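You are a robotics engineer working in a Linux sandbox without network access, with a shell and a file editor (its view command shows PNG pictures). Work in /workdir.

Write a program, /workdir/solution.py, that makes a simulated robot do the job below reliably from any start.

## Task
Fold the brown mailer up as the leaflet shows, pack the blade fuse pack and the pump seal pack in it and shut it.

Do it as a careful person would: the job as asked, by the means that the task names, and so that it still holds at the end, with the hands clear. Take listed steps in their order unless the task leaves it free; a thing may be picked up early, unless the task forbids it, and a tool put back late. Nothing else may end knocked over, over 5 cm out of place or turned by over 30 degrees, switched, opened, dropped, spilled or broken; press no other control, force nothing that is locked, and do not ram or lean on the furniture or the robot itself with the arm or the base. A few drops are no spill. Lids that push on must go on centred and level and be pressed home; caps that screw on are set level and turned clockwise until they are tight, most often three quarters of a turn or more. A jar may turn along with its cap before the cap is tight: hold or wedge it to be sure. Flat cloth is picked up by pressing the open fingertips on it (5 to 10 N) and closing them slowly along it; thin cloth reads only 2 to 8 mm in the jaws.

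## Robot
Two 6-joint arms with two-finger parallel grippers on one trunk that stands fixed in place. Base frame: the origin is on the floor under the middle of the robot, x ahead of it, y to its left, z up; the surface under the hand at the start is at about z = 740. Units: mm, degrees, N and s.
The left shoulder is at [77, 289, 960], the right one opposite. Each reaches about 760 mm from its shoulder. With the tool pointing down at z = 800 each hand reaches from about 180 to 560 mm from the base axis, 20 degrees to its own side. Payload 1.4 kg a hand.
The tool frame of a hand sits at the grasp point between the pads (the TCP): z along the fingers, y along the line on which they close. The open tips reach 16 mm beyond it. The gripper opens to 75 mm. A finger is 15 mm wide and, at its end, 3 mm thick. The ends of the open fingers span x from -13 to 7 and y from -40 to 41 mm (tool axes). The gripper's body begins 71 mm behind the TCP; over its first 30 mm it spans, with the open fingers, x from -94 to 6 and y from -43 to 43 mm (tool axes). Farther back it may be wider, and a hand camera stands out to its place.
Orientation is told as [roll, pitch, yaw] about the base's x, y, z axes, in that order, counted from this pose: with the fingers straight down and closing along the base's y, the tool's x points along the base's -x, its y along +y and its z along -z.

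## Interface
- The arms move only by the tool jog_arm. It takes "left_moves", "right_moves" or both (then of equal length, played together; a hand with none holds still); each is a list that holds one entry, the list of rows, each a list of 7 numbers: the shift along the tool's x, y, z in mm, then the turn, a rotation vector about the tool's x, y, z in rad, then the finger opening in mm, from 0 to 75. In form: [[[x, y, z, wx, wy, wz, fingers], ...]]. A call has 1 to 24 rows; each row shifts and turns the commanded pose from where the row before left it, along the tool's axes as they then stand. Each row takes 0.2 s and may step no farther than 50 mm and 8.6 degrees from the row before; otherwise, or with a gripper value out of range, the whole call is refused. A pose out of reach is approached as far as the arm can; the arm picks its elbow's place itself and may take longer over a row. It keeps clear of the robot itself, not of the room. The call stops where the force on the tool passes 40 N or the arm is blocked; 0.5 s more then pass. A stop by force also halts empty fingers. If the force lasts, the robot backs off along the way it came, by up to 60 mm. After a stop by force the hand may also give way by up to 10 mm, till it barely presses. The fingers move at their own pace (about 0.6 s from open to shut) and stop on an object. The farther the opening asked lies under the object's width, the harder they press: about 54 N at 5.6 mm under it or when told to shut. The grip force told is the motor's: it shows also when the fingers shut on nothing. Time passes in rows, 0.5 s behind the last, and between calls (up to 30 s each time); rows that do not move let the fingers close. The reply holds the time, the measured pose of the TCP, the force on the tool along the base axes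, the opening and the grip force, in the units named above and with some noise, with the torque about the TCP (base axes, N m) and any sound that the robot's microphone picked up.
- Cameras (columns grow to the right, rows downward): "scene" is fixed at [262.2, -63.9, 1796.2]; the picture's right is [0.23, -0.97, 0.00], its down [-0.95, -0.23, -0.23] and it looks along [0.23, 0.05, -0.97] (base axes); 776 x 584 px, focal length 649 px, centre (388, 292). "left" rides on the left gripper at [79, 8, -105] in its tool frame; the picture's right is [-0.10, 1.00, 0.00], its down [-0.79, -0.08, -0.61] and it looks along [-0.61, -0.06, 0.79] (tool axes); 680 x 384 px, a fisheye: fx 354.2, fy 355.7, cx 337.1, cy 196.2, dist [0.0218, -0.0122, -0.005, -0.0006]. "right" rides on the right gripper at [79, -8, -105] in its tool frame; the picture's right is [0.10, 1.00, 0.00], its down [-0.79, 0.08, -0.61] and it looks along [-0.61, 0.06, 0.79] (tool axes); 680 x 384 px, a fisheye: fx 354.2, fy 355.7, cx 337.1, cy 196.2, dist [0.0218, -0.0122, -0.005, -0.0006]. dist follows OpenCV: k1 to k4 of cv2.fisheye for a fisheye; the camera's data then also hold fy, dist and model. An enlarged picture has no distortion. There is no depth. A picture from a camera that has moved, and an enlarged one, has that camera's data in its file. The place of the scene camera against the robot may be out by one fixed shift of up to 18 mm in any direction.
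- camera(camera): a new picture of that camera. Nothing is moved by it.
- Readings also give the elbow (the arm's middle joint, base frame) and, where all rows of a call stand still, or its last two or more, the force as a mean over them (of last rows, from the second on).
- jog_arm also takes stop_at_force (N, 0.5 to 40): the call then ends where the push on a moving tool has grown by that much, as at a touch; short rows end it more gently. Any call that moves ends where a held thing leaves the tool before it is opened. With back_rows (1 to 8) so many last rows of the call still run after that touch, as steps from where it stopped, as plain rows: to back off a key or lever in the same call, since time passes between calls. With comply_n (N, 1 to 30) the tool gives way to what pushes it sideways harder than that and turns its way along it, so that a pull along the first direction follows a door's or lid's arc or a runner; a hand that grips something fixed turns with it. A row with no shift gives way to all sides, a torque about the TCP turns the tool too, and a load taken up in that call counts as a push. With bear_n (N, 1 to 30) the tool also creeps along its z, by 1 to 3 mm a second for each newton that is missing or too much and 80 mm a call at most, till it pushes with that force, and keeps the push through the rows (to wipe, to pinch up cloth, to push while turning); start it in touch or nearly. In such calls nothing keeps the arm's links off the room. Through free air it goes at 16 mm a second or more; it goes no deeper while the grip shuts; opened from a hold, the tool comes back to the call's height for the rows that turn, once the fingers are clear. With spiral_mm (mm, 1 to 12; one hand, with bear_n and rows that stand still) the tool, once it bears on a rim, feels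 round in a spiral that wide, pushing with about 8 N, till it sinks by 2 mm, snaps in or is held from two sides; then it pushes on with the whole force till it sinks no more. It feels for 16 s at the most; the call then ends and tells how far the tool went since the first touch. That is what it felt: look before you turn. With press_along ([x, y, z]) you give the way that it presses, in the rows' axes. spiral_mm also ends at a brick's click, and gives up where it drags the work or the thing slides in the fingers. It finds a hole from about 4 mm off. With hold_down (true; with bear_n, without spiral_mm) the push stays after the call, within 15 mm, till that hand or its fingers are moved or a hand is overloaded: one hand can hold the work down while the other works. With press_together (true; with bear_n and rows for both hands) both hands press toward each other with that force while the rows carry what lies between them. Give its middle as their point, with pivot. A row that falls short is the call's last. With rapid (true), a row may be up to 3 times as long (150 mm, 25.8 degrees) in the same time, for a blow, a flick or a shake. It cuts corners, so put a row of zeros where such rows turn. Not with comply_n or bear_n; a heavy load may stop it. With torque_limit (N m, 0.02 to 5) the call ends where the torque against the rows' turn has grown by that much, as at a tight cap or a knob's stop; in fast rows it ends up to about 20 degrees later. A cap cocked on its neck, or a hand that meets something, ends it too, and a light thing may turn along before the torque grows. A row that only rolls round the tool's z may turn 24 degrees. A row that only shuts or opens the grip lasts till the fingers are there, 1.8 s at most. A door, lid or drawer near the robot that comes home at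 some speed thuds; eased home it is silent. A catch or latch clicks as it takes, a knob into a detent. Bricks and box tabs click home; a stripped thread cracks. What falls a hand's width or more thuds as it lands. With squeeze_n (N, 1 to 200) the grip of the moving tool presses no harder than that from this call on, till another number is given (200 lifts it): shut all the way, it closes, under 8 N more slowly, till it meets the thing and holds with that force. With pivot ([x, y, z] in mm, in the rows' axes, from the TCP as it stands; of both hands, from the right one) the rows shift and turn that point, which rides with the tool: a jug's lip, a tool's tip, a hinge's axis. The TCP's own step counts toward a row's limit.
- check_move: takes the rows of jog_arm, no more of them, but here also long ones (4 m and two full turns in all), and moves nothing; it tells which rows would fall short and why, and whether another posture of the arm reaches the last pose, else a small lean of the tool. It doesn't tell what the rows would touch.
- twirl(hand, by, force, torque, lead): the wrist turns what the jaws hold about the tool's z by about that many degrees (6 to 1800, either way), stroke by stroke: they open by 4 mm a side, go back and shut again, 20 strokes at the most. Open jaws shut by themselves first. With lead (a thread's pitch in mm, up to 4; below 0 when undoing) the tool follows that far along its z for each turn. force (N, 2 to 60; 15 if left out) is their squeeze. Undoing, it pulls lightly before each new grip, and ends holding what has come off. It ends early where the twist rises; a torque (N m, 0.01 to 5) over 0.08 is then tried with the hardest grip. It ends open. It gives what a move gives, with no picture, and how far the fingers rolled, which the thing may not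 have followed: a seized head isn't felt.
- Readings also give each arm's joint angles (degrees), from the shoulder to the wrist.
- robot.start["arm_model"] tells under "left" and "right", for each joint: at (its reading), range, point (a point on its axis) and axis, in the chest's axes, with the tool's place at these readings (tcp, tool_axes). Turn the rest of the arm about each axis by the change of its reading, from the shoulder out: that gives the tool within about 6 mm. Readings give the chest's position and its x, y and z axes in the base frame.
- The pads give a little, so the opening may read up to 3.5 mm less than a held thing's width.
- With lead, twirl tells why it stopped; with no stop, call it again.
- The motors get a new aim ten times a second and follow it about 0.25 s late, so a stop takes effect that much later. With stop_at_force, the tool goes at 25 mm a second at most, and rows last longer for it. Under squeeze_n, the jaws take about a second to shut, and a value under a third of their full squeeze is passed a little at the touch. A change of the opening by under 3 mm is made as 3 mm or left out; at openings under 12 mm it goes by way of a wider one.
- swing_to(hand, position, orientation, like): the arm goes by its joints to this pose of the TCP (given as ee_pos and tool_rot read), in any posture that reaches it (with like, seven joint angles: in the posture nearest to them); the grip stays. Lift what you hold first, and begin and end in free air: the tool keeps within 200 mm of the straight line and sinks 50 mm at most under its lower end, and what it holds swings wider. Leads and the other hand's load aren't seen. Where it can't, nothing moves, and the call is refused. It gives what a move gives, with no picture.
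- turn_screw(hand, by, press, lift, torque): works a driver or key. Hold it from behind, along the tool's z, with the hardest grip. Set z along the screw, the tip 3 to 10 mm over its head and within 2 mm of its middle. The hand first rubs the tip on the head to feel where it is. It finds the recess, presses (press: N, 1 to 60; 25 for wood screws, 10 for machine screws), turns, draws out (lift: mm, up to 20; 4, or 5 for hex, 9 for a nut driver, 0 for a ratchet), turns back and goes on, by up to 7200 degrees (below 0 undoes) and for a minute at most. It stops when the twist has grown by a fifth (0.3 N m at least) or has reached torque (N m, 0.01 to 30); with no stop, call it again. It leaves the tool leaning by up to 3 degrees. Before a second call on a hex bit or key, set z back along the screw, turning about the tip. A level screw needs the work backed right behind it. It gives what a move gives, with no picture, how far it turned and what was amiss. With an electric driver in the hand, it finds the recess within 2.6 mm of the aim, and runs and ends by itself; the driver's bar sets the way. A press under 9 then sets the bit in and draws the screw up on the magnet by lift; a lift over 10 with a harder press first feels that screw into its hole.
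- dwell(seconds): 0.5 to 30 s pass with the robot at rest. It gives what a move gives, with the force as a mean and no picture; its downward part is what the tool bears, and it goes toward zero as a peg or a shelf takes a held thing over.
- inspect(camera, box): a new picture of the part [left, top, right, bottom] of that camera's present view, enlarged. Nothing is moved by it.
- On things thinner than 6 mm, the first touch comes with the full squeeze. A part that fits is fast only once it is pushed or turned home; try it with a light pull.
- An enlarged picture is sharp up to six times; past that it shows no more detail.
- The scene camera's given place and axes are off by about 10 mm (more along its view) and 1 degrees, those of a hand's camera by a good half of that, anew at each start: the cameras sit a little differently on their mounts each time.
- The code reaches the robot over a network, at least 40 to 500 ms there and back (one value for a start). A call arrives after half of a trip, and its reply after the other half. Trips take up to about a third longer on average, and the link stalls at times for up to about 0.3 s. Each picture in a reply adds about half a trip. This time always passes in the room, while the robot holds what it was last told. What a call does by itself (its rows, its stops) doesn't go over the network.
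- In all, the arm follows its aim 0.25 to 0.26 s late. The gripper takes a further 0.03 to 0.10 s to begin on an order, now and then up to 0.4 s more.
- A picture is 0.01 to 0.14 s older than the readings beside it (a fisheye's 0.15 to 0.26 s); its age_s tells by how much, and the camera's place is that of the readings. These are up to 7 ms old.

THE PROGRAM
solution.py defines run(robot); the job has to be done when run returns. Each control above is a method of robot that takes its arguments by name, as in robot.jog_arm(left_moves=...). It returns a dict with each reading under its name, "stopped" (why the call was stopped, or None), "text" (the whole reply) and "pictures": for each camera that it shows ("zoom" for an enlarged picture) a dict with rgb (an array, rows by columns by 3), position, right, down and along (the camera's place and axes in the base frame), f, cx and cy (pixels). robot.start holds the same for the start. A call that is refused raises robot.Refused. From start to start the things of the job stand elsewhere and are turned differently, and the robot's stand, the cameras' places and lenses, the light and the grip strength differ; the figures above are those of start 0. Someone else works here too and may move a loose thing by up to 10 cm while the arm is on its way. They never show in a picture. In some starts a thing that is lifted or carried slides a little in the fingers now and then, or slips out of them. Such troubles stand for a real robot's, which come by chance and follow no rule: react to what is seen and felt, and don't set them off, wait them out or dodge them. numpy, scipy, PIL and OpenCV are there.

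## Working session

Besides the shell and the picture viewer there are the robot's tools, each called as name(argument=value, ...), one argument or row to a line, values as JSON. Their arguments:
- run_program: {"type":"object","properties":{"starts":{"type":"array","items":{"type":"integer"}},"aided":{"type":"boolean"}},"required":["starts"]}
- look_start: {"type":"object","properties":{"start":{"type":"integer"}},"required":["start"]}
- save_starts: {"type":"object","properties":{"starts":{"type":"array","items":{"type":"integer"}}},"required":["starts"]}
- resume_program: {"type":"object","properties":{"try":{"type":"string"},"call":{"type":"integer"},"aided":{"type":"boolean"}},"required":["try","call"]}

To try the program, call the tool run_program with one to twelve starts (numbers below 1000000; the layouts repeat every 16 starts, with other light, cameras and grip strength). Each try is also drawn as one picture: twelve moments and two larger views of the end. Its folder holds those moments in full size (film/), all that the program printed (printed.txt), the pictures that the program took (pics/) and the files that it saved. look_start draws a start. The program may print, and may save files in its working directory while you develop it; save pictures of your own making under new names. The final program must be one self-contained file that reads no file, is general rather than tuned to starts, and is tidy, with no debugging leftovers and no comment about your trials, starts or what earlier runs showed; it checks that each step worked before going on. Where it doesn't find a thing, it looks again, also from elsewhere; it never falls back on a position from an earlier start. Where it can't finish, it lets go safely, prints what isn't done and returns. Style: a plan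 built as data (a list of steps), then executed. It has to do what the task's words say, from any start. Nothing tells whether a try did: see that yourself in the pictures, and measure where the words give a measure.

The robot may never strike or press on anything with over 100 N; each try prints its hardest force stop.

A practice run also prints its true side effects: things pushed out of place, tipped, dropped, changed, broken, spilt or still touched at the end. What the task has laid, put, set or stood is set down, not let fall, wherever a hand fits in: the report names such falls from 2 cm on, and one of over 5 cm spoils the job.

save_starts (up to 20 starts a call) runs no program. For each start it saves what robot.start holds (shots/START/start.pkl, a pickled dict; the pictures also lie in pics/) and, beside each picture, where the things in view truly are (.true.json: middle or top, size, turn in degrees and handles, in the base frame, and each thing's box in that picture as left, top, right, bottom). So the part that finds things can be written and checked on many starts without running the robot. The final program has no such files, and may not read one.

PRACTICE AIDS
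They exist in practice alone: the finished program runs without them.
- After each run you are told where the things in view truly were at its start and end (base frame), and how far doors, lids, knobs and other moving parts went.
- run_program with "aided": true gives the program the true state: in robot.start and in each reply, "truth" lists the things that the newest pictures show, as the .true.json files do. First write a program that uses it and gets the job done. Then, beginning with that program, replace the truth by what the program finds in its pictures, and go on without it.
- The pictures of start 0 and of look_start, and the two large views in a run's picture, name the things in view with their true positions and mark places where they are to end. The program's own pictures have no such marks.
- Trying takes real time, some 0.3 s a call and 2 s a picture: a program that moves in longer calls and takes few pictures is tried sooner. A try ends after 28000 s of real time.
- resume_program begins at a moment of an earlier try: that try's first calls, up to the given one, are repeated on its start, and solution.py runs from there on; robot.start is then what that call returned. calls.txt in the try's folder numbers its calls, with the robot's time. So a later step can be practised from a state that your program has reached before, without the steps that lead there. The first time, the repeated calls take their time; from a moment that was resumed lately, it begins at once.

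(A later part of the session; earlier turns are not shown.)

run_program(
  starts=[1],
  aided=true,
)

```text
start 1: the program crashed; ended at 4 s after 6 calls; force stops 0; side effects: none; picture: runs/002_start1/film.png
truly, at the start (base frame, mm): brown mailer middle [437.0, -188.0, 741.0], turned -92.0 degrees; blade fuse pack middle [407.0, 262.0, 749.0], turned 86.0 degrees; brown mailer inside top [441.0, -188.0, 743.0], turned -92.0 degrees; pump seal pack middle [399.0, -504.0, 749.0], turned -74.0 degrees; brown mailer right front ear middle [346.0, -304.0, 741.0], turned to -0.0 degrees (shut 90.0, open 0.0); brown mailer right wall top middle [430.0, -353.0, 741.0], turned to 0.0 degrees (shut 90.0, open 0.0); brown mailer right inner wall middle [429.0, -387.0, 741.0], turned to 0.0 degrees (shut 90.0, open 0.0); brown mailer right outer wall middle [432.0, -318.0, 741.0], turned to -0.0 degrees (shut 90.0, open 0.0); brown mailer front wall middle [350.0, -184.0, 741.0], turned to 0.0 degrees (shut 90.0, open 0.0); brown mailer right back ear middle [519.0, -311.0, 741.0], turned to 0.0 degrees (shut 90.0, open 0.0); brown mailer back wall middle [525.0, -192.0, 741.0], turned to -0.0 degrees (shut 90.0, open 0.0); brown mailer right lid wing middle [607.0, -305.0, 741.0], turned to 0.0 degrees (shut 90.0, open 0.0); brown mailer left front ear middle [356.0, -64.0, 741.0], turned to -0.0 degrees (shut 90.0, open 0.0); brown mailer left outer wall middle [443.0, -58.0, 741.0], turned to -0.0 degrees (shut 90.0, open 0.0); brown mailer lid middle [612.0, -195.0, 741.0], turned to -0.0 degrees (shut 90.0, open 0.0); brown mailer left back ear middle [529.0, -72.0, 741.0], turned to 0.0 degrees (shut 90.0, open 0.0)
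truly, at the end (base frame, mm): brown mailer middle [437.0, -188.0, 741.0], turned -92.0 degrees; blade fuse pack middle [407.0, 262.0, 749.0], turned 86.0 degrees; brown mailer inside top [441.0, -188.0, 743.0], turned -92.0 degrees; pump seal pack middle [399.0, -504.0, 749.0], turned -74.0 degrees; brown mailer right front ear middle [346.0, -304.0, 741.0], turned to -0.0 degrees (shut 90.0, open 0.0); brown mailer right inner wall middle [429.0, -387.0, 741.0], turned to 0.0 degrees (shut 90.0, open 0.0); brown mailer right wall top middle [430.0, -353.0, 741.0], turned to 0.0 degrees (shut 90.0, open 0.0); brown mailer right outer wall middle [432.0, -318.0, 741.0], turned to -0.0 degrees (shut 90.0, open 0.0); brown mailer front wall middle [350.0, -184.0, 741.0], turned to 0.0 degrees (shut 90.0, open 0.0); brown mailer right back ear middle [519.0, -311.0, 741.0], turned to 0.0 degrees (shut 90.0, open 0.0); brown mailer back wall middle [525.0, -192.0, 741.0], turned to -0.0 degrees (shut 90.0, open 0.0)
truly, parts that move: brown mailer right front ear turns from 90 (shut) to 0 (open) degrees: -0 at the start, -0 to -0 on the way, -0 at the end; brown mailer right wall top turns from 90 (shut) to 0 (open) degrees: 0 at the start, 0 to 0 on the way, 0 at the end; brown mailer right inner wall turns from 90 (shut) to 0 (open) degrees: 0 at the start, 0 to 0 on the way, 0 at the end; brown mailer right outer wall turns from 90 (shut) to 0 (open) degrees: -0 at the start, -0 to -0 on the way, -0 at the end; brown mailer front wall turns from 90 (shut) to 0 (open) degrees: 0 at the start, 0 to 0 on the way, 0 at the end; brown mailer right back ear turns from 90 (shut) to 0 (open) degrees: 0 at the start, 0 to 0 on the way, 0 at the end; brown mailer back wall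 turns from 90 (shut) to 0 (open) degrees: -0 at the start, -0 to -0 on the way, -0 at the end; brown mailer right lid wing turns from 90 (shut) to 0 (open) degrees: 0 at the start, 0 to 0 on the way, 0 at the end
[345.0, -279.0, 741.0], "now": -0.0, "shut_open": [90.0, 0.0]}, {"name": "brown mailer right inner wall", "centre": [429.0, -387.0, 741.0], "handles": [[428.0, -410.0, 741.0]], "moves": "turns", "axis": [-1.0, 0.04, 0.0], "pivot": [430.0, -356.0, 741.0], "now": 0.0, "shut_open": [90.0, 0.0]}, {"name": "brown mailer right wall top", "centre": [430.0, -353.0, 741.0], "moves": "turns", "axis": [-1.0, 0.04, 0.0], "pivot": [431.0, -349.0, 741.0], "now": 0.0, "shut_open": [90.0, 0.0]}, {"name": "brown mailer right outer wall", "centre": [432.0, -318.0, 741.0], "moves": "turns", "axis": [-1.0, 0.04, 0.0], "pivot": [433.0, -286.0, 741.0], "now": -0.0, "shut_open": [90.0, 0.0]}, {"name": "brown mailer front wall", "centre": [350.0, -184.0, 741.0], "moves": "turns", "axis": [0.04, 1.0, 0.0], "pivot": [381.0, -185.0, 741.0], "now": 0.0, "shut_open": [90.0, 0.0]}, {"name": "brown mailer right back ear", "centre": [519.0, -311.0, 741.0], "handles": [[514.0, -331.0, 741.0]], "moves": "turns", "axis": [-1.0, 0.04, 0.0], "pivot": [522.0, -286.0, 741.0], "now": 0.0, "shut_open": [90.0, 0.0]}, {"name": "brown mailer back wall", "centre": [525.0, -192.0, 741.0], "moves": "turns", "axis": [-0.04, -1.0, 0.0], "pivot": [494.0, -190.0, 741.0], "now": -0.0, "shut_open": [90.0, 0.0]}]
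2.16 times; it has an f, cx and cy of its own {'position': array([ 178.3, -269.2, 1775.4]), 'right': array([ 0.7724, -0.6352,  0.    ]), 'down': array([-0.619 , -0.7527, -0.224 ]), 'along': array([ 0.1423,  0.173 , -0.9746]), 'f': 1097.7, 'cx': -63.2, 'cy': 610.0, 'age_s': 0.103} (584, 776, 3)
2.34 times; it has an f, cx and cy of its own {'position': array([ 178.3, -269.2, 1775.4]), 'right': array([ 0.7724, -0.6352,  0.    ]), 'down': array([-0.619 , -0.7527, -0.224 ]), 'along': array([ 0.1423,  0.173 , -0.9746]), 'f': 1185.5, 'cx': 184.8, 'cy': 285.0, 'age_s': 0.114} (584, 776, 3)
Traceback (most recent call last):
  File "solution.py", line 11, in run
    r=robot.swing_to(hand='right',position=[480,-300,1000],orientation=[0,-90,0]); print(r['text'])
Refused: it found no way there; nothing moved
```

```bash
cd /workdir; ls -R runs/002_start1; cat runs/002_start1/calls.txt; cut -c1-600 runs/002_start1/printed.txt
```

```text
runs/002_start1:
calls.txt
film
film.png
pics
printed.txt
solution.py

runs/002_start1/film:
00_0s.png
01_0s.png
02_0s.png
03_3s.png
04_3s.png
05_3s.png
06_3s.png
07_3s.png
08_3s.png
09_4s.png
10_4s.png
11_4s.png

runs/002_start1/pics:
000_left.json
000_left.png
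000_right.json
000_right.png
000_scene.json
000_scene.png
003_scene.json
003_scene.png
004_zoom.json
004_zoom.png
005_zoom.json
005_zoom.png
1 1.0 s swing_to
2 2.4 s swing_to
3 2.7 s camera
4 3.1 s inspect
5 3.6 s inspect
[{"name": "brown mailer", "centre": [437.0, -188.0, 741.0], "size": [196.0, 113.0, 3.0], "yaw": -92.0, "tilt": 0, "foot_top_z": [740.0, 743.0]}, {"name": "blade fuse pack", "centre": [407.0, 262.0, 749.0], "size": [80.0, 48.0, 18.0], "yaw": 86.0, "tilt": 0, "foot_top_z": [740.0, 758.0]}, {"name": "brown mailer inside", "top": [441.0, -188.0, 743.0], "size": [152.0, 86.0], "yaw": -92.0}, {"name": "pump seal pack", "centre": [399.0, -504.0, 749.0], "size": [70.0, 52.0, 19.0], "yaw": -74.0, "tilt": 0, "foot_top_z": [740.0, 759.0]}, {"name": "brown mailer right front ear", "centre": [346.0, -304.0
time: 1.0
left_ee_pos: [252.3, 401.2, 982.4]
left_tool_rot: [0.6, 0.0, 1.6]
left_contact_force: [1.7, 0.8, 2.1]
left_wrist_torque: [0.05, 0.02, 0.05]
left_finger_gap: 75.0
left_grasp_force: 0.0
left_joint angles: [-23.1, -3.4, 0.0, 107.4, 75.8, 90.5, -21.5]
left_elbow: [63.9, 301.9, 1223.9]
right_ee_pos: [320.8, -354.9, 952.0]
right_tool_rot: [-0.6, 0.1, 1.0]
right_contact_force: [-0.2, -0.5, 0.1]
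right_wrist_torque: [0.0, -0.01, 0.03]
right_finger_gap: 75.0
right_grasp_force: 0.1
right_joint angles: [-9.7, 8.5, 0.0, 101.9, 69.7, 90.6, -10.8]
right_elbow: [118.1, -310.0, 1220.9]
chest position: [-0.1, 0.2, 960.2]
chest axes: [[1.0, 0.0, 0.0], [0.0, 1.0, 0.0], [0.0, 0.0, 1.0]]
time: 2.4
left_ee_pos: [251.8, 401.5, 981.9]
left_tool_rot: [0.4, 0.1, 0.8]
left_contact_force: [1.9, 0.0, 0.5]
left_wrist_torque: [0.03, 0.01, 0.05]
left_finger_gap: 75.0
left_grasp_force: 0.1
left_joint angles: [-23.1, -3.4, 0.0, 107.5, 75.8, 90.4, -22.4]
left_elbow: [63.9, 301.9, 1223.9]
right_ee_pos: [256.0, -452.7, 980.2]
right_tool_rot: [-1.1, -0.9, -2.1]
right_contact_force: [2.3, -1.0, 2.8]
right_wrist_torque: [-0.04, -0.01, -0.04]
right_finger_gap: 75.0
right_grasp_force: 0.1
right_joint angles: [-32.4, 1.7, 0.0, 102.7, 74.3, 90.5, -30.3]
right_elbow: [83.0, -315.0, 1223.9]
chest position: [-0.1, 0.2, 960.2]
chest axes: [[1.0, 0.0, 0.0], [0.0, 1.0, 0.0], [0.0, 0.0, 1.0]]
taken
[{"name": "brown mailer", "centre": [437.0, -188.0, 741.0], "size": [196.0, 113.0, 3.0], "yaw": -92.0, "tilt": 0, "foot_top_z": [740.0, 743.0]}, {"name": "blade fuse pack", "centre": [407.0, 262.0, 749.0], "size": [80.0, 48.0, 18.0], "yaw": 86.0, "tilt": 0, "foot_top_z": [740.0, 758.0]}, {"name": "brown mailer inside", "top": [441.0, -188.0, 743.0], "size": [152.0, 86.0], "yaw": -92.0}, {"name": "pump seal pack", "centre": [399.0, -504.0, 749.0], "size": [70.0, 52.0, 19.0], "yaw": -74.0, "tilt": 0, "foot_top_z": [740.0, 759.0]}, {"name": "brown mailer right front ear", "centre": [346.0, -304.0
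2.16 times; it has an f, cx and cy of its own {'position': array([ 178.3, -269.2, 1775.4]), 'right': array([ 0.7724, -0.6352,  0.    ]), 'down': array([-0.619 , -0.7527, -0.224 ]), 'along': array([ 0.1423,  0.173 , -0.9746]), 'f': 1097.7, 'cx': -63.2, 'cy': 610.0, 'age_s': 0.103} (584, 776, 3)
2.34 times; it has an f, cx and cy of its own {'position': array([ 178.3, -269.2, 1775.4]), 'right': array([ 0.7724, -0.6352,  0.    ]), 'down': array([-0.619 , -0.7527, -0.224 ]), 'along': array([ 0.1423,  0.173 , -0.9746]), 'f': 1185.5, 'cx': 184.8, 'cy': 285.0, 'age_s': 0.114} (584, 776, 3)
Traceback (most recent call last):
  File "solution.py", line 11, in run
    r=robot.swing_to(hand='right',position=[480,-300,1000],orientation=[0,-90,0]); print(r['text'])
Refused: it found no way there; nothing moved
```

View /workdir/runs/002_start1/pics/004_zoom.png

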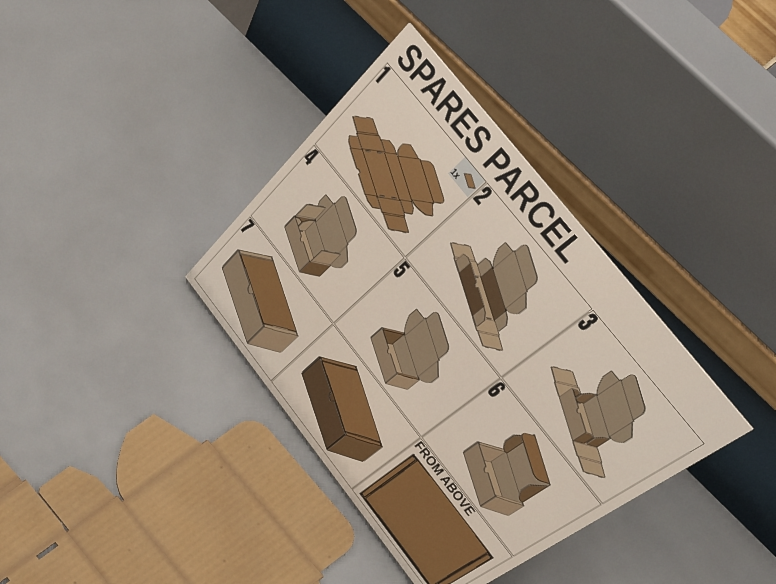

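View /workdir/runs/002_start1/pics/005_zoom.png

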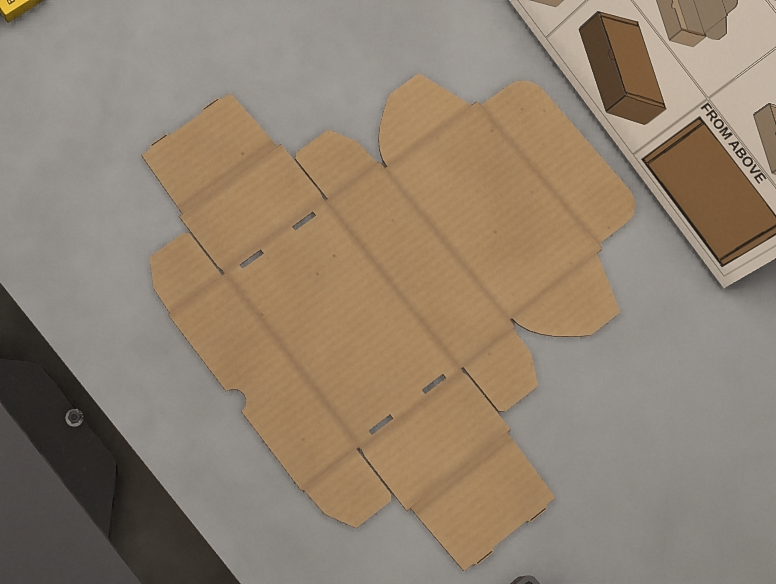

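View /workdir/runs/002_start1/film.png

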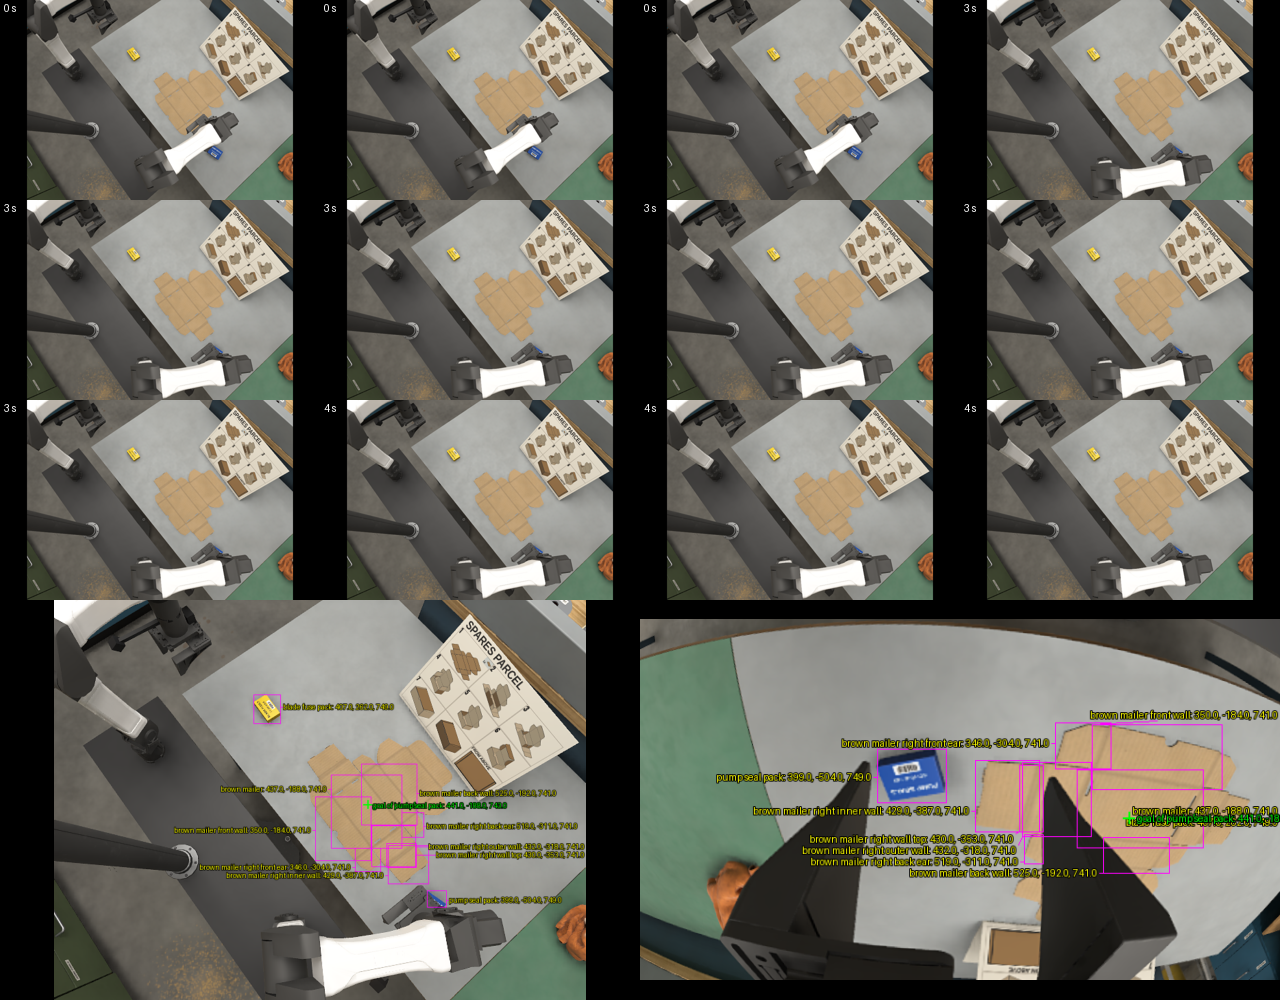

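```bash
cd /workdir; cat > solution.py <<'E'
import numpy as np, json
from PIL import Image
def run(robot):
    r=robot.swing_to(hand='left',position=[250,400,980],orientation=[0,0,0])
    r=robot.swing_to(hand='right',position=[250,-450,980],orientation=[0,0,0])
    r=robot.camera(camera='scene')
    for c in ((600,90),(645,135),(695,190),(565,120),(605,170),(650,230),(530,150),(570,200),(615,250)):
        r=robot.inspect(camera='scene',box=[c[0]-50,c[1]-38,c[0]+50,c[1]+38])
    for c in ((400,240),(500,240),(410,310),(490,310),(550,280),(480,370),(540,380)):
        r=robot.inspect(camera='scene',box=[c[0]-64,c[1]-48,c[0]+64,c[1]+48])
E
```

```text
(no output)
```

run_program(
  starts=[1],
)

```text
start 1: the program ran to its end; ended at 10 s after 19 calls; force stops 0; side effects: none; picture: runs/003_start1/film.png
truly, at the start (base frame, mm): brown mailer middle [437.0, -188.0, 741.0], turned -92.0 degrees; blade fuse pack middle [407.0, 262.0, 749.0], turned 86.0 degrees; brown mailer inside top [441.0, -188.0, 743.0], turned -92.0 degrees; pump seal pack middle [399.0, -504.0, 749.0], turned -74.0 degrees; brown mailer right front ear middle [346.0, -304.0, 741.0], turned to -0.0 degrees (shut 90.0, open 0.0); brown mailer right wall top middle [430.0, -353.0, 741.0], turned to 0.0 degrees (shut 90.0, open 0.0); brown mailer right inner wall middle [429.0, -387.0, 741.0], turned to 0.0 degrees (shut 90.0, open 0.0); brown mailer right outer wall middle [432.0, -318.0, 741.0], turned to -0.0 degrees (shut 90.0, open 0.0); brown mailer front wall middle [350.0, -184.0, 741.0], turned to 0.0 degrees (shut 90.0, open 0.0); brown mailer right back ear middle [519.0, -311.0, 741.0], turned to 0.0 degrees (shut 90.0, open 0.0); brown mailer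 back wall middle [525.0, -192.0, 741.0], turned to -0.0 degrees (shut 90.0, open 0.0); brown mailer right lid wing middle [607.0, -305.0, 741.0], turned to 0.0 degrees (shut 90.0, open 0.0); brown mailer left front ear middle [356.0, -64.0, 741.0], turned to -0.0 degrees (shut 90.0, open 0.0); brown mailer left outer wall middle [443.0, -58.0, 741.0], turned to -0.0 degrees (shut 90.0, open 0.0); brown mailer lid middle [612.0, -195.0, 741.0], turned to -0.0 degrees (shut 90.0, open 0.0); brown mailer left back ear middle [529.0, -72.0, 741.0], turned to 0.0 degrees (shut 90.0, open 0.0)
truly, at the end (base frame, mm): brown mailer middle [437.0, -188.0, 741.0], turned -92.0 degrees; blade fuse pack middle [407.0, 262.0, 749.0], turned 86.0 degrees; brown mailer inside top [441.0, -188.0, 743.0], turned -92.0 degrees; pump seal pack middle [399.0, -504.0, 749.0], turned -74.0 degrees; brown mailer right front ear middle [346.0, -304.0, 741.0], turned to -0.0 degrees (shut 90.0, open 0.0); brown mailer right inner wall middle [429.0, -387.0, 741.0], turned to 0.0 degrees (shut 90.0, open 0.0); brown mailer right wall top middle [430.0, -353.0, 741.0], turned to 0.0 degrees (shut 90.0, open 0.0); brown mailer right outer wall middle [432.0, -318.0, 741.0], turned to -0.0 degrees (shut 90.0, open 0.0); brown mailer front wall middle [350.0, -184.0, 741.0], turned to 0.0 degrees (shut 90.0, open 0.0); brown mailer right back ear middle [519.0, -311.0, 741.0], turned to 0.0 degrees (shut 90.0, open 0.0); brown mailer back wall middle [525.0, -192.0, 741.0], turned to -0.0 degrees (shut 90.0, open 0.0)
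truly, parts that move: brown mailer right front ear turns from 90 (shut) to 0 (open) degrees: -0 at the start, -0 to -0 on the way, -0 at the end; brown mailer right wall top turns from 90 (shut) to 0 (open) degrees: 0 at the start, 0 to 0 on the way, 0 at the end; brown mailer right inner wall turns from 90 (shut) to 0 (open) degrees: 0 at the start, 0 to 0 on the way, 0 at the end; brown mailer right outer wall turns from 90 (shut) to 0 (open) degrees: -0 at the start, -0 to -0 on the way, -0 at the end; brown mailer front wall turns from 90 (shut) to 0 (open) degrees: 0 at the start, 0 to 0 on the way, 0 at the end; brown mailer right back ear turns from 90 (shut) to 0 (open) degrees: 0 at the start, 0 to 0 on the way, 0 at the end; brown mailer back wall turns from 90 (shut) to 0 (open) degrees: -0 at the start, -0 to -0 on the way, -0 at the end; brown mailer right lid wing turns from 90 (shut) to 0 (open) degrees: 0 at the start, 0 to 0 on the way, 0 at the end
```

```bash
cd /workdir; python3 -c "
import cv2,json,glob,numpy as np
fs=sorted(glob.glob('runs/003_start1/pics/*zoom.png'))
# rectify leaflet with homography from corner points in the 2.16x zoom
j0={'f':1097.7,'cx':-63.2,'cy':610.0}
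src=np.float32([[410,23],[752,429],[425,600],[186,277]])
# refine 4th corner from other zoom
j1={'f':1185.5,'cx':184.8,'cy':285.0}
n=(src-[j0['cx'],j0['cy']])/j0['f']
n[2]=(np.array([725,288])-[j1['cx'],j1['cy']])/j1['f']
W,H=1500,1250
Hn=cv2.getPerspectiveTransform(np.float32([[0,0],[W,0],[W,H],[0,H]]),n.astype(np.float32))
acc=np.zeros((H,W,3));w=np.zeros((H,W,1))
for f in fs[:9]:
    j=json.load(open(f[:-3]+'json'));K=np.array([[j['f'],0,j['cx']],[0,j['f'],j['cy']],[0,0,1]])
    im=cv2.imread(f).astype(np.float32)
    a=cv2.warpPerspective(im,K@Hn,(W,H),flags=cv2.WARP_INVERSE_MAP|cv2.INTER_LINEAR)
    m=cv2.warpPerspective(np.ones(im.shape[:2],np.float32),K@Hn,(W,H),flags=cv2.WARP_INVERSE_MAP|cv2.INTER_LINEAR)
    acc+=a;w+=m[...,None]
cv2.imwrite('/tmp/leaf.png',(acc/np.maximum(w,1e-3)).astype(np.uint8))
# blank in its own frame, 3 px / mm
yaw=np.radians(-92+90); c=np.array([437,-188,743.])
S=3;U,V=np.meshgrid(np.arange(-260*S,260*S)/S,np.arange(-140*S,310*S)[::-1]/S)
ex=np.array([np.cos(yaw),np.sin(yaw),0]);ey=np.array([-np.sin(yaw),np.cos(yaw),0])
P=c+V[...,None]*ex-U[...,None]*ey
acc=np.zeros(U.shape+(3,));w=np.zeros(U.shape+(1,))
for f in fs[9:]:
    j=json.load(open(f[:-3]+'json'));d=P-j['position'];z=d@j['along']
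    x=(d@j['right']/z*j['f']+j['cx']).astype(np.float32);y=(d@j['down']/z*j['f']+j['cy']).astype(np.float32)
    im=cv2.imread(f).astype(np.float32)
    acc+=cv2.remap(im,x,y,cv2.INTER_LINEAR);w+=cv2.remap(np.ones(im.shape[:2],np.float32),x,y,cv2.INTER_LINEAR)[...,None]
cv2.imwrite('/tmp/blank.png',(acc/np.maximum(w,1e-3)).astype(np.uint8))
"
```

```text
(no output)
```

View /tmp/leaf.png

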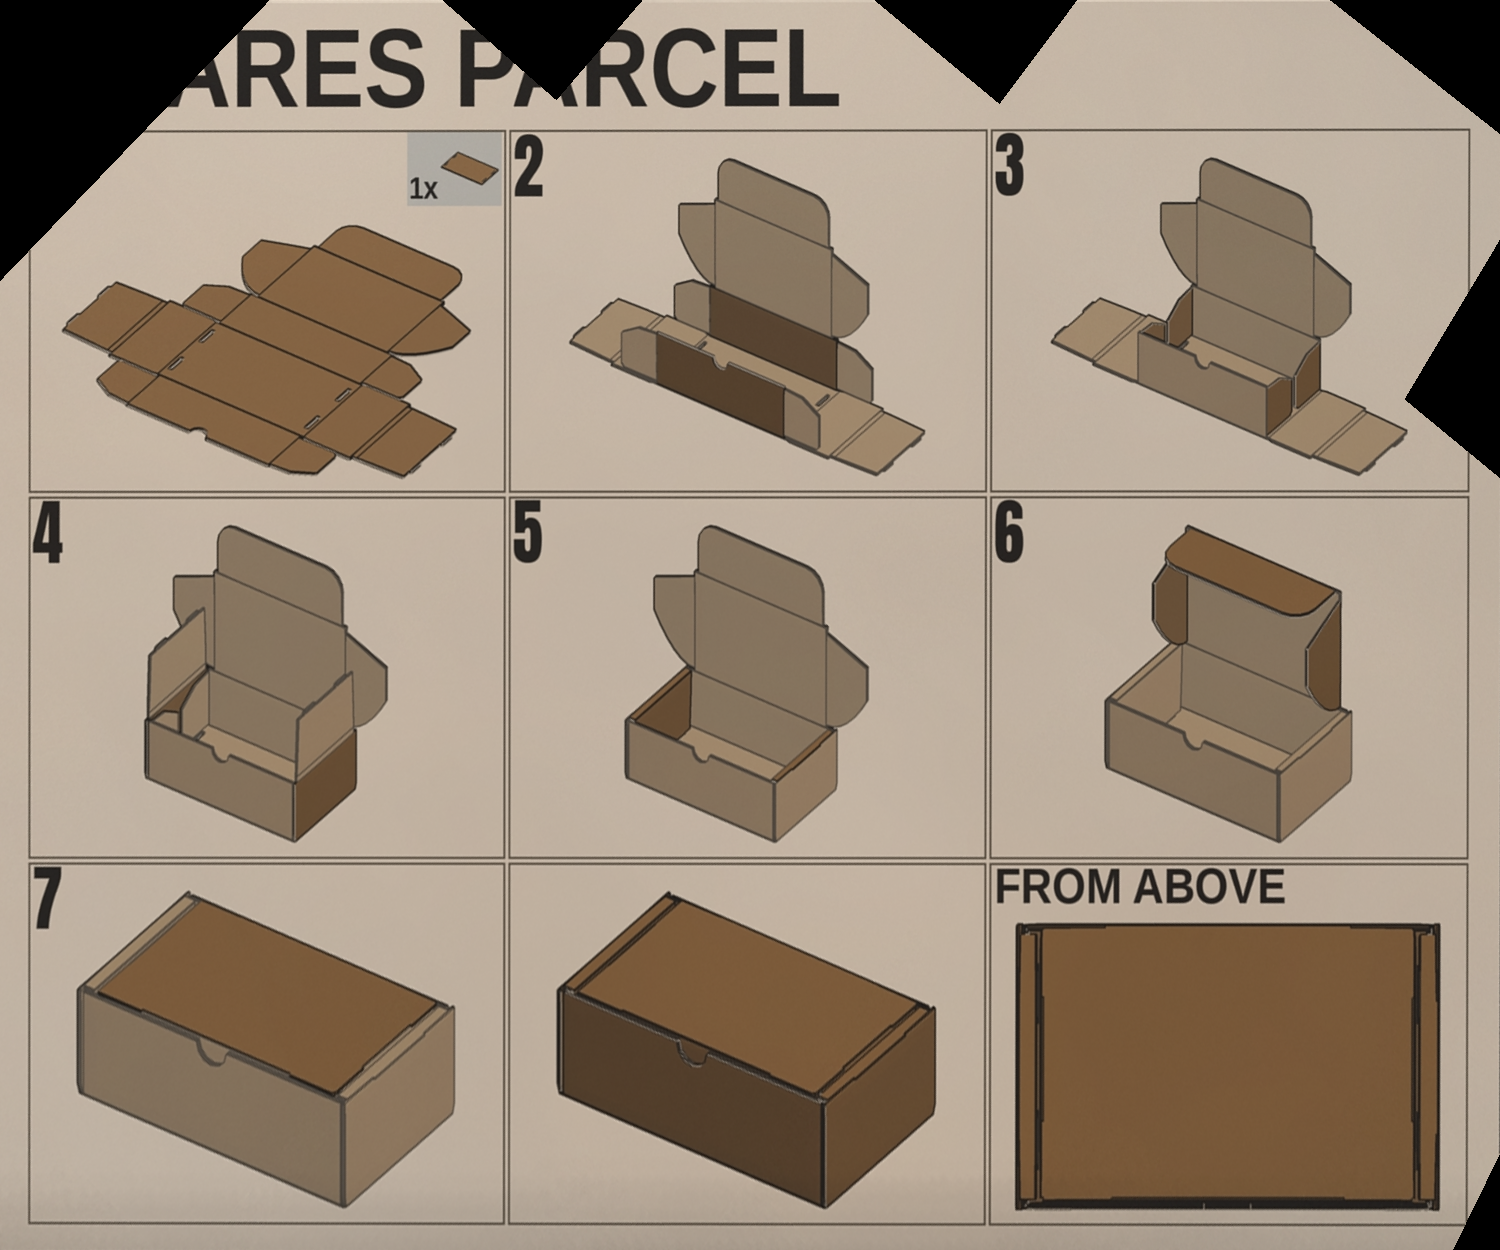

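View /tmp/blank.png

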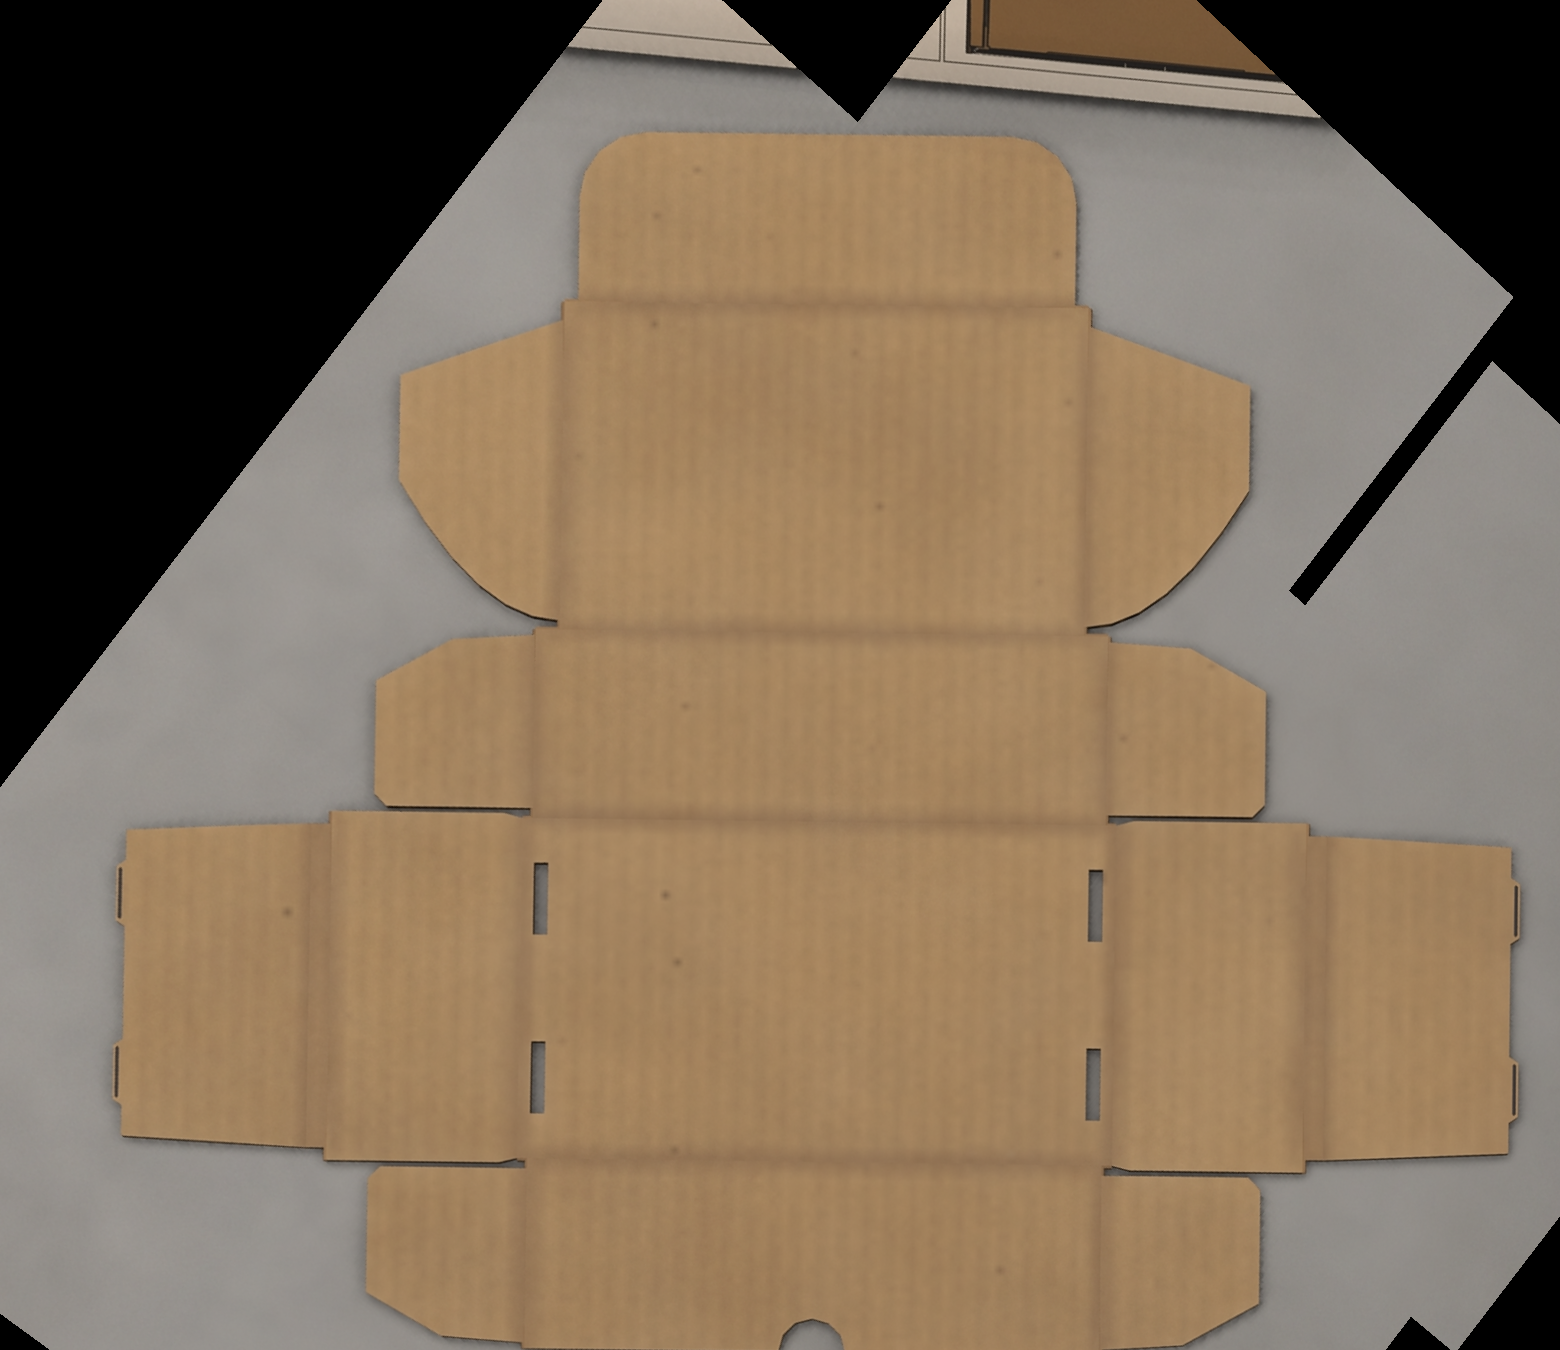

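```bash
cd /workdir; mkdir -p dev
cat > dev/lib0.py <<'E'
import numpy as np, json, pickle
from scipy.spatial.transform import Rotation as Rot
np.set_printoptions(precision=1,suppress=True,linewidth=200)
DOWN=np.diag([-1.,1,-1])
def rpy2R(a): return Rot.from_euler('xyz',a,degrees=True).as_matrix()@DOWN
def R2rpy(R): return Rot.from_matrix(R@DOWN.T).as_euler('xyz',degrees=True)
def unit(v): v=np.asarray(v,float); return v/np.linalg.norm(v)
class Arms:
    def __init__(s,robot):
        s.r=robot; s.last=robot.start; s.cmd={}; s.gap={}
        for h in ('left','right'): s.cmd[h]=s.meas(h); s.gap[h]=min(75,s.last[h+'_finger_gap'])
    def meas(s,h): return np.array(s.last[h+'_ee_pos'],float),rpy2R(s.last[h+'_tool_rot'])
    def rows(s,h,way,n):
        p,R=s.cmd[h]; out=[]
        for (q,Q,g) in way:
            out.append([*(R.T@(q-p)),*Rot.from_matrix(R.T@Q).as_rotvec(),g]); p,R=q,Q
        return out
    def line(s,h,q,Q=None,g=None,n=None,step=30):
        p,R=s.cmd[h]; Q=R if Q is None else Q; g=s.gap[h] if g is None else g; q=np.array(q,float)
        rv=Rot.from_matrix(R.T@Q).as_rotvec()
        n=n or int(max(1,np.ceil(np.linalg.norm(q-p)/step),np.ceil(np.linalg.norm(rv)/0.14)))
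        return [(p+(q-p)*k/n,R@Rot.from_rotvec(rv*k/n).as_matrix(),g) for k in range(1,n+1)]
    def play(s,ways,**kw):
        n=max(len(w) for w in ways.values())
        ways={h:w+[w[-1]]*(n-len(w)) for h,w in ways.items()}
        for i in range(0,n,24):
            a={h+'_moves':[[[float(x) for x in r] for r in s.rows(h,w[i:i+24],n)]] for h,w in ways.items()}
            s.last=s.r.jog_arm(**a,**kw)
            for h,w in ways.items(): e=w[i:i+24][-1]; s.cmd[h]=(e[0],e[1]); s.gap[h]=e[2]
            if s.last['stopped']: print('STOP',s.last['stopped']); break
        return s.last
    def go(s,h,q,Q=None,g=None,n=None,step=30,**kw): return s.play({h:s.line(h,q,Q,g,n,step)},**kw)
    def show(s,h,tag=''):
        p,R=s.meas(h); c,C=s.cmd[h]
        print(tag,h,'t',s.last['time'],'p',p,'err',p-c,np.degrees(Rot.from_matrix(R@C.T).as_rotvec()),'F',s.last[h+'_contact_force'],'gap',s.last[h+'_finger_gap'],'q',s.last[h+'_joint angles'])
E
cat > dev/e1.py <<'E'
def run(robot):
    A=Arms(robot)
    A.go('left',[330,150,850],rpy2R([0,0,0]));A.show('left'); print(list(A.last.keys()), list(A.last.get('pictures',{}).keys()))
    A.go('left',[330,150,850]);A.show('left')
    for i in range(4): A.go('left',A.cmd['left'][0]+[2,0,0]);A.show('left')
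    for i in range(4): A.go('left',A.cmd['left'][0]+[0,0,-2]);A.show('left')
    for i in range(4): A.go('left',A.cmd['left'][0]+[0,2,0]);A.show('left')
    A.go('left',[330,150,850]);A.show('left')
    # right hand looks at the left one
    A.go('right',[330,-20,850],rpy2R([0,0,90]));A.show('right')
    A.go('right',[330,20,870],rpy2R([40,0,0])@DOWN.T@rpy2R([0,0,90]));A.show('right')
    robot.camera(camera='right')
    A.go('left',[330,150,850],g=0,n=5);A.show('left')
    robot.camera(camera='right');robot.camera(camera='left')
    A.go('left',[330,150,850],rpy2R([0,0,-90]));A.show('left')
    robot.camera(camera='right')
    A.go('left',[330,150,850],g=75,n=5);A.show('left')
    robot.camera(camera='right');robot.camera(camera='left');robot.camera(camera='scene')
E
cat dev/lib0.py dev/e1.py > solution.py
```

```text
(no output)
```

run_program(
  starts=[0],
)

```text
start 0: the program ran to its end; ended at 24 s after 27 calls; force stops 0; side effects: none; picture: runs/004_start0/film.png
truly, at the start (base frame, mm): brown mailer middle [402.0, -40.0, 741.0], turned -125.0 degrees; blade fuse pack middle [432.0, 349.0, 749.0], turned -57.0 degrees; brown mailer inside top [405.0, -42.0, 743.0], turned -125.0 degrees; pump seal pack middle [456.0, -374.0, 749.0], turned -93.0 degrees; brown mailer left front ear middle [400.0, 108.0, 741.0], turned to -0.0 degrees (shut 90.0, open 0.0); brown mailer front wall middle [330.0, 11.0, 741.0], turned to 0.0 degrees (shut 90.0, open 0.0); brown mailer right outer wall middle [327.0, -146.0, 741.0], turned to -0.0 degrees (shut 90.0, open 0.0); brown mailer right wall top middle [307.0, -174.0, 741.0], turned to 0.0 degrees (shut 90.0, open 0.0); brown mailer right front ear middle [262.0, -88.0, 741.0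], turned to -0.0 degrees (shut 90.0, open 0.0); brown mailer right inner wall middle [287.0, -202.0, 741.0], turned to 0.0 degrees (shut 90.0, open 0.0); brown mailer right back ear middle [403.0, -188.0, 741.0], turned to 0.0 degrees (shut 90.0, open 0.0); brown mailer left outer wall middle [476.0, 67.0, 741.0], turned to -0.0 degrees (shut 90.0, open 0.0); brown mailer left wall top middle [497.0, 95.0, 741.0], turned to 0.0 degrees (shut 90.0, open 0.0); brown mailer left inner wall middle [516.0, 123.0, 741.0], turned to 0.0 degrees (shut 90.0, open 0.0); brown mailer back wall middle [474.0, -90.0, 741.0], turned to -0.0 degrees (shut 90.0, open 0.0); brown mailer right lid wing middle [481.0, -231.0, 741.0], turned to 0.0 degrees (shut 90.0, open 0.0)
truly, at the end (base frame, mm): brown mailer middle [402.0, -40.0, 741.0], turned -125.0 degrees; blade fuse pack middle [432.0, 349.0, 749.0], turned -57.0 degrees; brown mailer inside top [405.0, -42.0, 743.0], turned -125.0 degrees; pump seal pack middle [456.0, -374.0, 749.0], turned -93.0 degrees; brown mailer front wall middle [330.0, 11.0, 741.0], turned to 0.0 degrees (shut 90.0, open 0.0); brown mailer left front ear middle [400.0, 108.0, 741.0], turned to -0.0 degrees (shut 90.0, open 0.0); brown mailer right front ear middle [262.0, -88.0, 741.0], turned to -0.0 degrees (shut 90.0, open 0.0); brown mailer right outer wall middle [327.0, -146.0, 741.0], turned to -0.0 degrees (shut 90.0, open 0.0); brown mailer left outer wall middle [476.0, 67.0, 741.0], turned to -0.0 degrees (shut 90.0, open 0.0); brown mailer left wall top middle [497.0, 95.0, 741.0], turned to 0.0 degrees (shut 90.0, open 0.0); brown mailer back wall middle [474.0, -90.0, 741.0], turned to -0.0 degrees (shut 90.0, open 0.0); brown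 mailer right wall top middle [307.0, -174.0, 741.0], turned to 0.0 degrees (shut 90.0, open 0.0); brown mailer left inner wall middle [516.0, 123.0, 741.0], turned to 0.0 degrees (shut 90.0, open 0.0); brown mailer right back ear middle [403.0, -188.0, 741.0], turned to 0.0 degrees (shut 90.0, open 0.0); brown mailer left back ear middle [541.0, 8.0, 741.0], turned to 0.0 degrees (shut 90.0, open 0.0); brown mailer right inner wall middle [287.0, -202.0, 741.0], turned to 0.0 degrees (shut 90.0, open 0.0)
truly, parts that move: brown mailer left front ear turns from 90 (shut) to 0 (open) degrees: -0 at the start, -0 to -0 on the way, -0 at the end; brown mailer front wall turns from 90 (shut) to 0 (open) degrees: 0 at the start, 0 to 0 on the way, 0 at the end; brown mailer right outer wall turns from 90 (shut) to 0 (open) degrees: -0 at the start, -0 to -0 on the way, -0 at the end; brown mailer right wall top turns from 90 (shut) to 0 (open) degrees: 0 at the start, 0 to 0 on the way, 0 at the end; brown mailer right front ear turns from 90 (shut) to 0 (open) degrees: -0 at the start, -0 to -0 on the way, -0 at the end; brown mailer right inner wall turns from 90 (shut) to 0 (open) degrees: 0 at the start, 0 to 0 on the way, 0 at the end; brown mailer right back ear turns from 90 (shut) to 0 (open) degrees: 0 at the start, 0 to 0 on the way, 0 at the end; brown mailer left outer wall turns from 90 (shut) to 0 (open) degrees: -0 at the start, -0 to -0 on the way, -0 at the end
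, 50.0, 89.5, 25.8]
 left t 3.7 p [329.1 147.8 852.6] err [-4.9 -2.2  2.6] [-0.5  0.1  0. ] F [-3.2, 0.0, 0.1] gap 75.1 q [25.7, 22.5, 0.0, 107.4, 50.0, 89.5, 25.7]
 left t 4.4 p [329.7 149.  851.5] err [-6.3 -1.   1.5] [-0.4  0.3  0. ] F [-4.4, 0.7, 0.3] gap 75.1 q [25.5, 22.8, 0.0, 107.2, 50.1, 89.5, 25.5]
 left t 5.2 p [331.9 148.8 851.5] err [-6.1 -1.2  1.5] [-0.5  0.2  0. ] F [-3.6, 1.1, 0.1] gap 75.1 q [25.3, 23.2, 0.0, 106.7, 50.1, 89.5, 25.4]
 left t 5.9 p [332.1 148.8 850.4] err [-5.9 -1.2  2.4] [-0.4  0.4  0. ] F [-4.4, 1.3, 0.3] gap 75.1 q [25.3, 23.4, 0.0, 106.7, 50.1, 89.5, 25.3]
 left t 6.7 p [332.4 148.7 850.3] err [-5.6 -1.3  4.3] [-0.4  0.3  0. ] F [-3.5, 1.8, 1.3] gap 75.1 q [25.3, 23.4, 0.0, 106.7, 50.0, 89.5, 25.3]
 left t 7.5 p [333.4 148.1 848.6] err [-4.6 -1.9  4.6] [-0.5  0.2  0. ] F [-2.3, 0.5, 1.3] gap 75.1 q [25.3, 23.7, 0.0, 106.7, 49.6, 89.5, 25.4]
 left t 8.2 p [334.8 147.8 847.8] err [-3.2 -2.2  5.8] [-0.6 -0.1 -0. ] F [-2.1, 0.9, 0.6] gap 75.1 q [25.3, 23.8, 0.0, 106.7, 49.2, 89.5, 25.3]
 left t 9.0 p [335.5 148.8 847.4] err [-2.5 -3.2  5.4] [-0.6 -0.1  0.1] F [-2.4, -0.2, -0.5] gap 75.1 q [25.1, 23.9, 0.0, 106.7, 49.1, 89.5, 25.1]
 left t 9.7 p [336.3 150.3 847.3] err [-1.7 -3.7  5.3] [-0.6 -0.2  0.1] F [-1.3, 0.0, 0.6] gap 75.1 q [24.8, 23.9, 0.0, 106.7, 49.0, 89.5, 24.9]
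 left t 10.5 p [338.5 152.1 847. ] err [ 0.5 -3.9  5. ] [-0.7 -0.4  0.1] F [-0.1, -0.7, 1.2] gap 75.1 q [24.4, 23.9, 0.0, 106.7, 48.8, 89.5, 24.5]
 left t 11.2 p [339.3 152.9 846.7] err [ 1.3 -5.1  4.7] [-0.8 -0.5 -0. ] F [0.0, 0.0, 1.3] gap 75.1 q [24.2, 23.9, 0.0, 106.7, 48.7, 89.5, 24.2]
 left t 12.0 p [334.4 149.8 846. ] err [ 4.4 -0.2 -4. ] [-0.6  0.  -0.3] F [4.2, -1.1, -1.3] gap 75.1 q [25.1, 23.8, 0.0, 107.2, 48.8, 89.5, 24.8]
 right t 15.0 p [323.6 -25.7 852.1] err [-6.4 -5.7  2.1] [-0.4  1.  -2.3] F [-2.9, -2.8, -0.9] gap 75.1 q [49.9, 37.0, 0.0, 85.0, 59.0, 89.4, -37.8]
 right t 16.5 p [328.3  12.4 859.5] err [ -1.7  -7.6 -10.5] [-3.6  0.8 -0.3] F [3.0, 3.7, -1.1] gap 75.1 q [42.7, 20.7, 0.0, 111.8, 21.2, 63.8, -40.5]
 left t 18.6 p [332.4 149.8 846. ] err [ 2.4 -0.2 -4. ] [-0.4  0.2 -0.2] F [4.8, -0.7, 0.0] gap 0.0 q [25.2, 23.7, 0.0, 107.3, 49.0, 89.5, 25.0]
 left t 21.7 p [327.8 150.2 846.8] err [-2.2  0.2 -3.2] [0.3 1.1 2.2] F [3.7, -1.7, -0.4] gap 0.0 q [35.5, 20.9, 0.0, 111.2, 48.9, 89.6, -52.3]
 left t 23.7 p [329.2 150.1 846.6] err [-0.8  0.1 -3.4] [0.2 1.  0.6] F [2.8, -1.1, -0.7] gap 75.1 q [35.5, 20.9, 0.0, 111.2, 48.8, 89.6, -53.9]
```

```bash
cd /workdir; head -4 runs/004_start0/printed.txt; ls runs/004_start0/pics/*.png; cat > dev/mont.py <<'E'
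import sys,cv2,numpy as np,os
# mont.py out cols scale files...
out,cols,sc=sys.argv[1],int(sys.argv[2]),float(sys.argv[3]); fs=sys.argv[4:]
ims=[cv2.resize(cv2.imread(f),None,fx=sc,fy=sc,interpolation=cv2.INTER_AREA if sc<1 else cv2.INTER_CUBIC) for f in fs]
W=max(i.shape[1] for i in ims)
rows=[]
for r in range(0,len(ims),cols):
    H=max(i.shape[0] for i in ims[r:r+cols]); row=np.zeros((H,W*cols,3),np.uint8)
    for k,i in enumerate(ims[r:r+cols]):
        row[:i.shape[0],k*W:k*W+i.shape[1]]=i
        cv2.putText(row,os.path.basename(fs[r+k])[:-4],(k*W+4,14),0,0.5,(0,255,255),1)
    rows.append(row)
cv2.imwrite(out,np.vstack(rows))
E
python3 dev/mont.py /tmp/a.png 2 1 $(ls runs/004_start0/pics/*.png | tail -7)
```

```text
 left t 1.4 p [325.2 148.8 856.2] err [-4.8 -1.2  6.2] [-0.3  0.7  0.5] F [0.2, 0.0, 0.6] gap 75.1 q [25.8, 21.9, 0.0, 107.4, 51.2, 89.5, 26.3]
['stopped', 'text', 'time', 'left_ee_pos', 'left_tool_rot', 'left_contact_force', 'left_wrist_torque', 'left_finger_gap', 'left_grasp_force', 'left_joint angles', 'left_elbow', 'right_ee_pos', 'right_tool_rot', 'right_contact_force', 'right_wrist_torque', 'right_finger_gap', 'right_grasp_force', 'right_joint angles', 'right_elbow', "left joints allow a turn about the tool's z of", 'chest position', 'chest axes', 'pictures'] []
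 left t 2.1 p [329.5 147.  855.6] err [-0.5 -3.   5.6] [-0.8 -0.4  0.1] F [-0.1, -1.4, 1.9] gap 75.1 q [25.7, 21.9, 0.0, 107.4, 50.0, 89.5, 25.8]
 left t 2.9 p [329.2 147.3 854.2] err [-2.8 -2.7  4.2] [-0.7 -0.1 -0. ] F [-1.1, 0.2, 0.3] gap 75.1 q [25.7, 22.2, 0.0, 107.4, 50.0, 89.5, 25.8]
runs/004_start0/pics/000_left.png
runs/004_start0/pics/000_right.png
runs/004_start0/pics/000_scene.png
runs/004_start0/pics/021_right.png
runs/004_start0/pics/023_right.png
runs/004_start0/pics/024_left.png
runs/004_start0/pics/027_right.png
runs/004_start0/pics/029_right.png
runs/004_start0/pics/030_left.png
runs/004_start0/pics/031_scene.png
```

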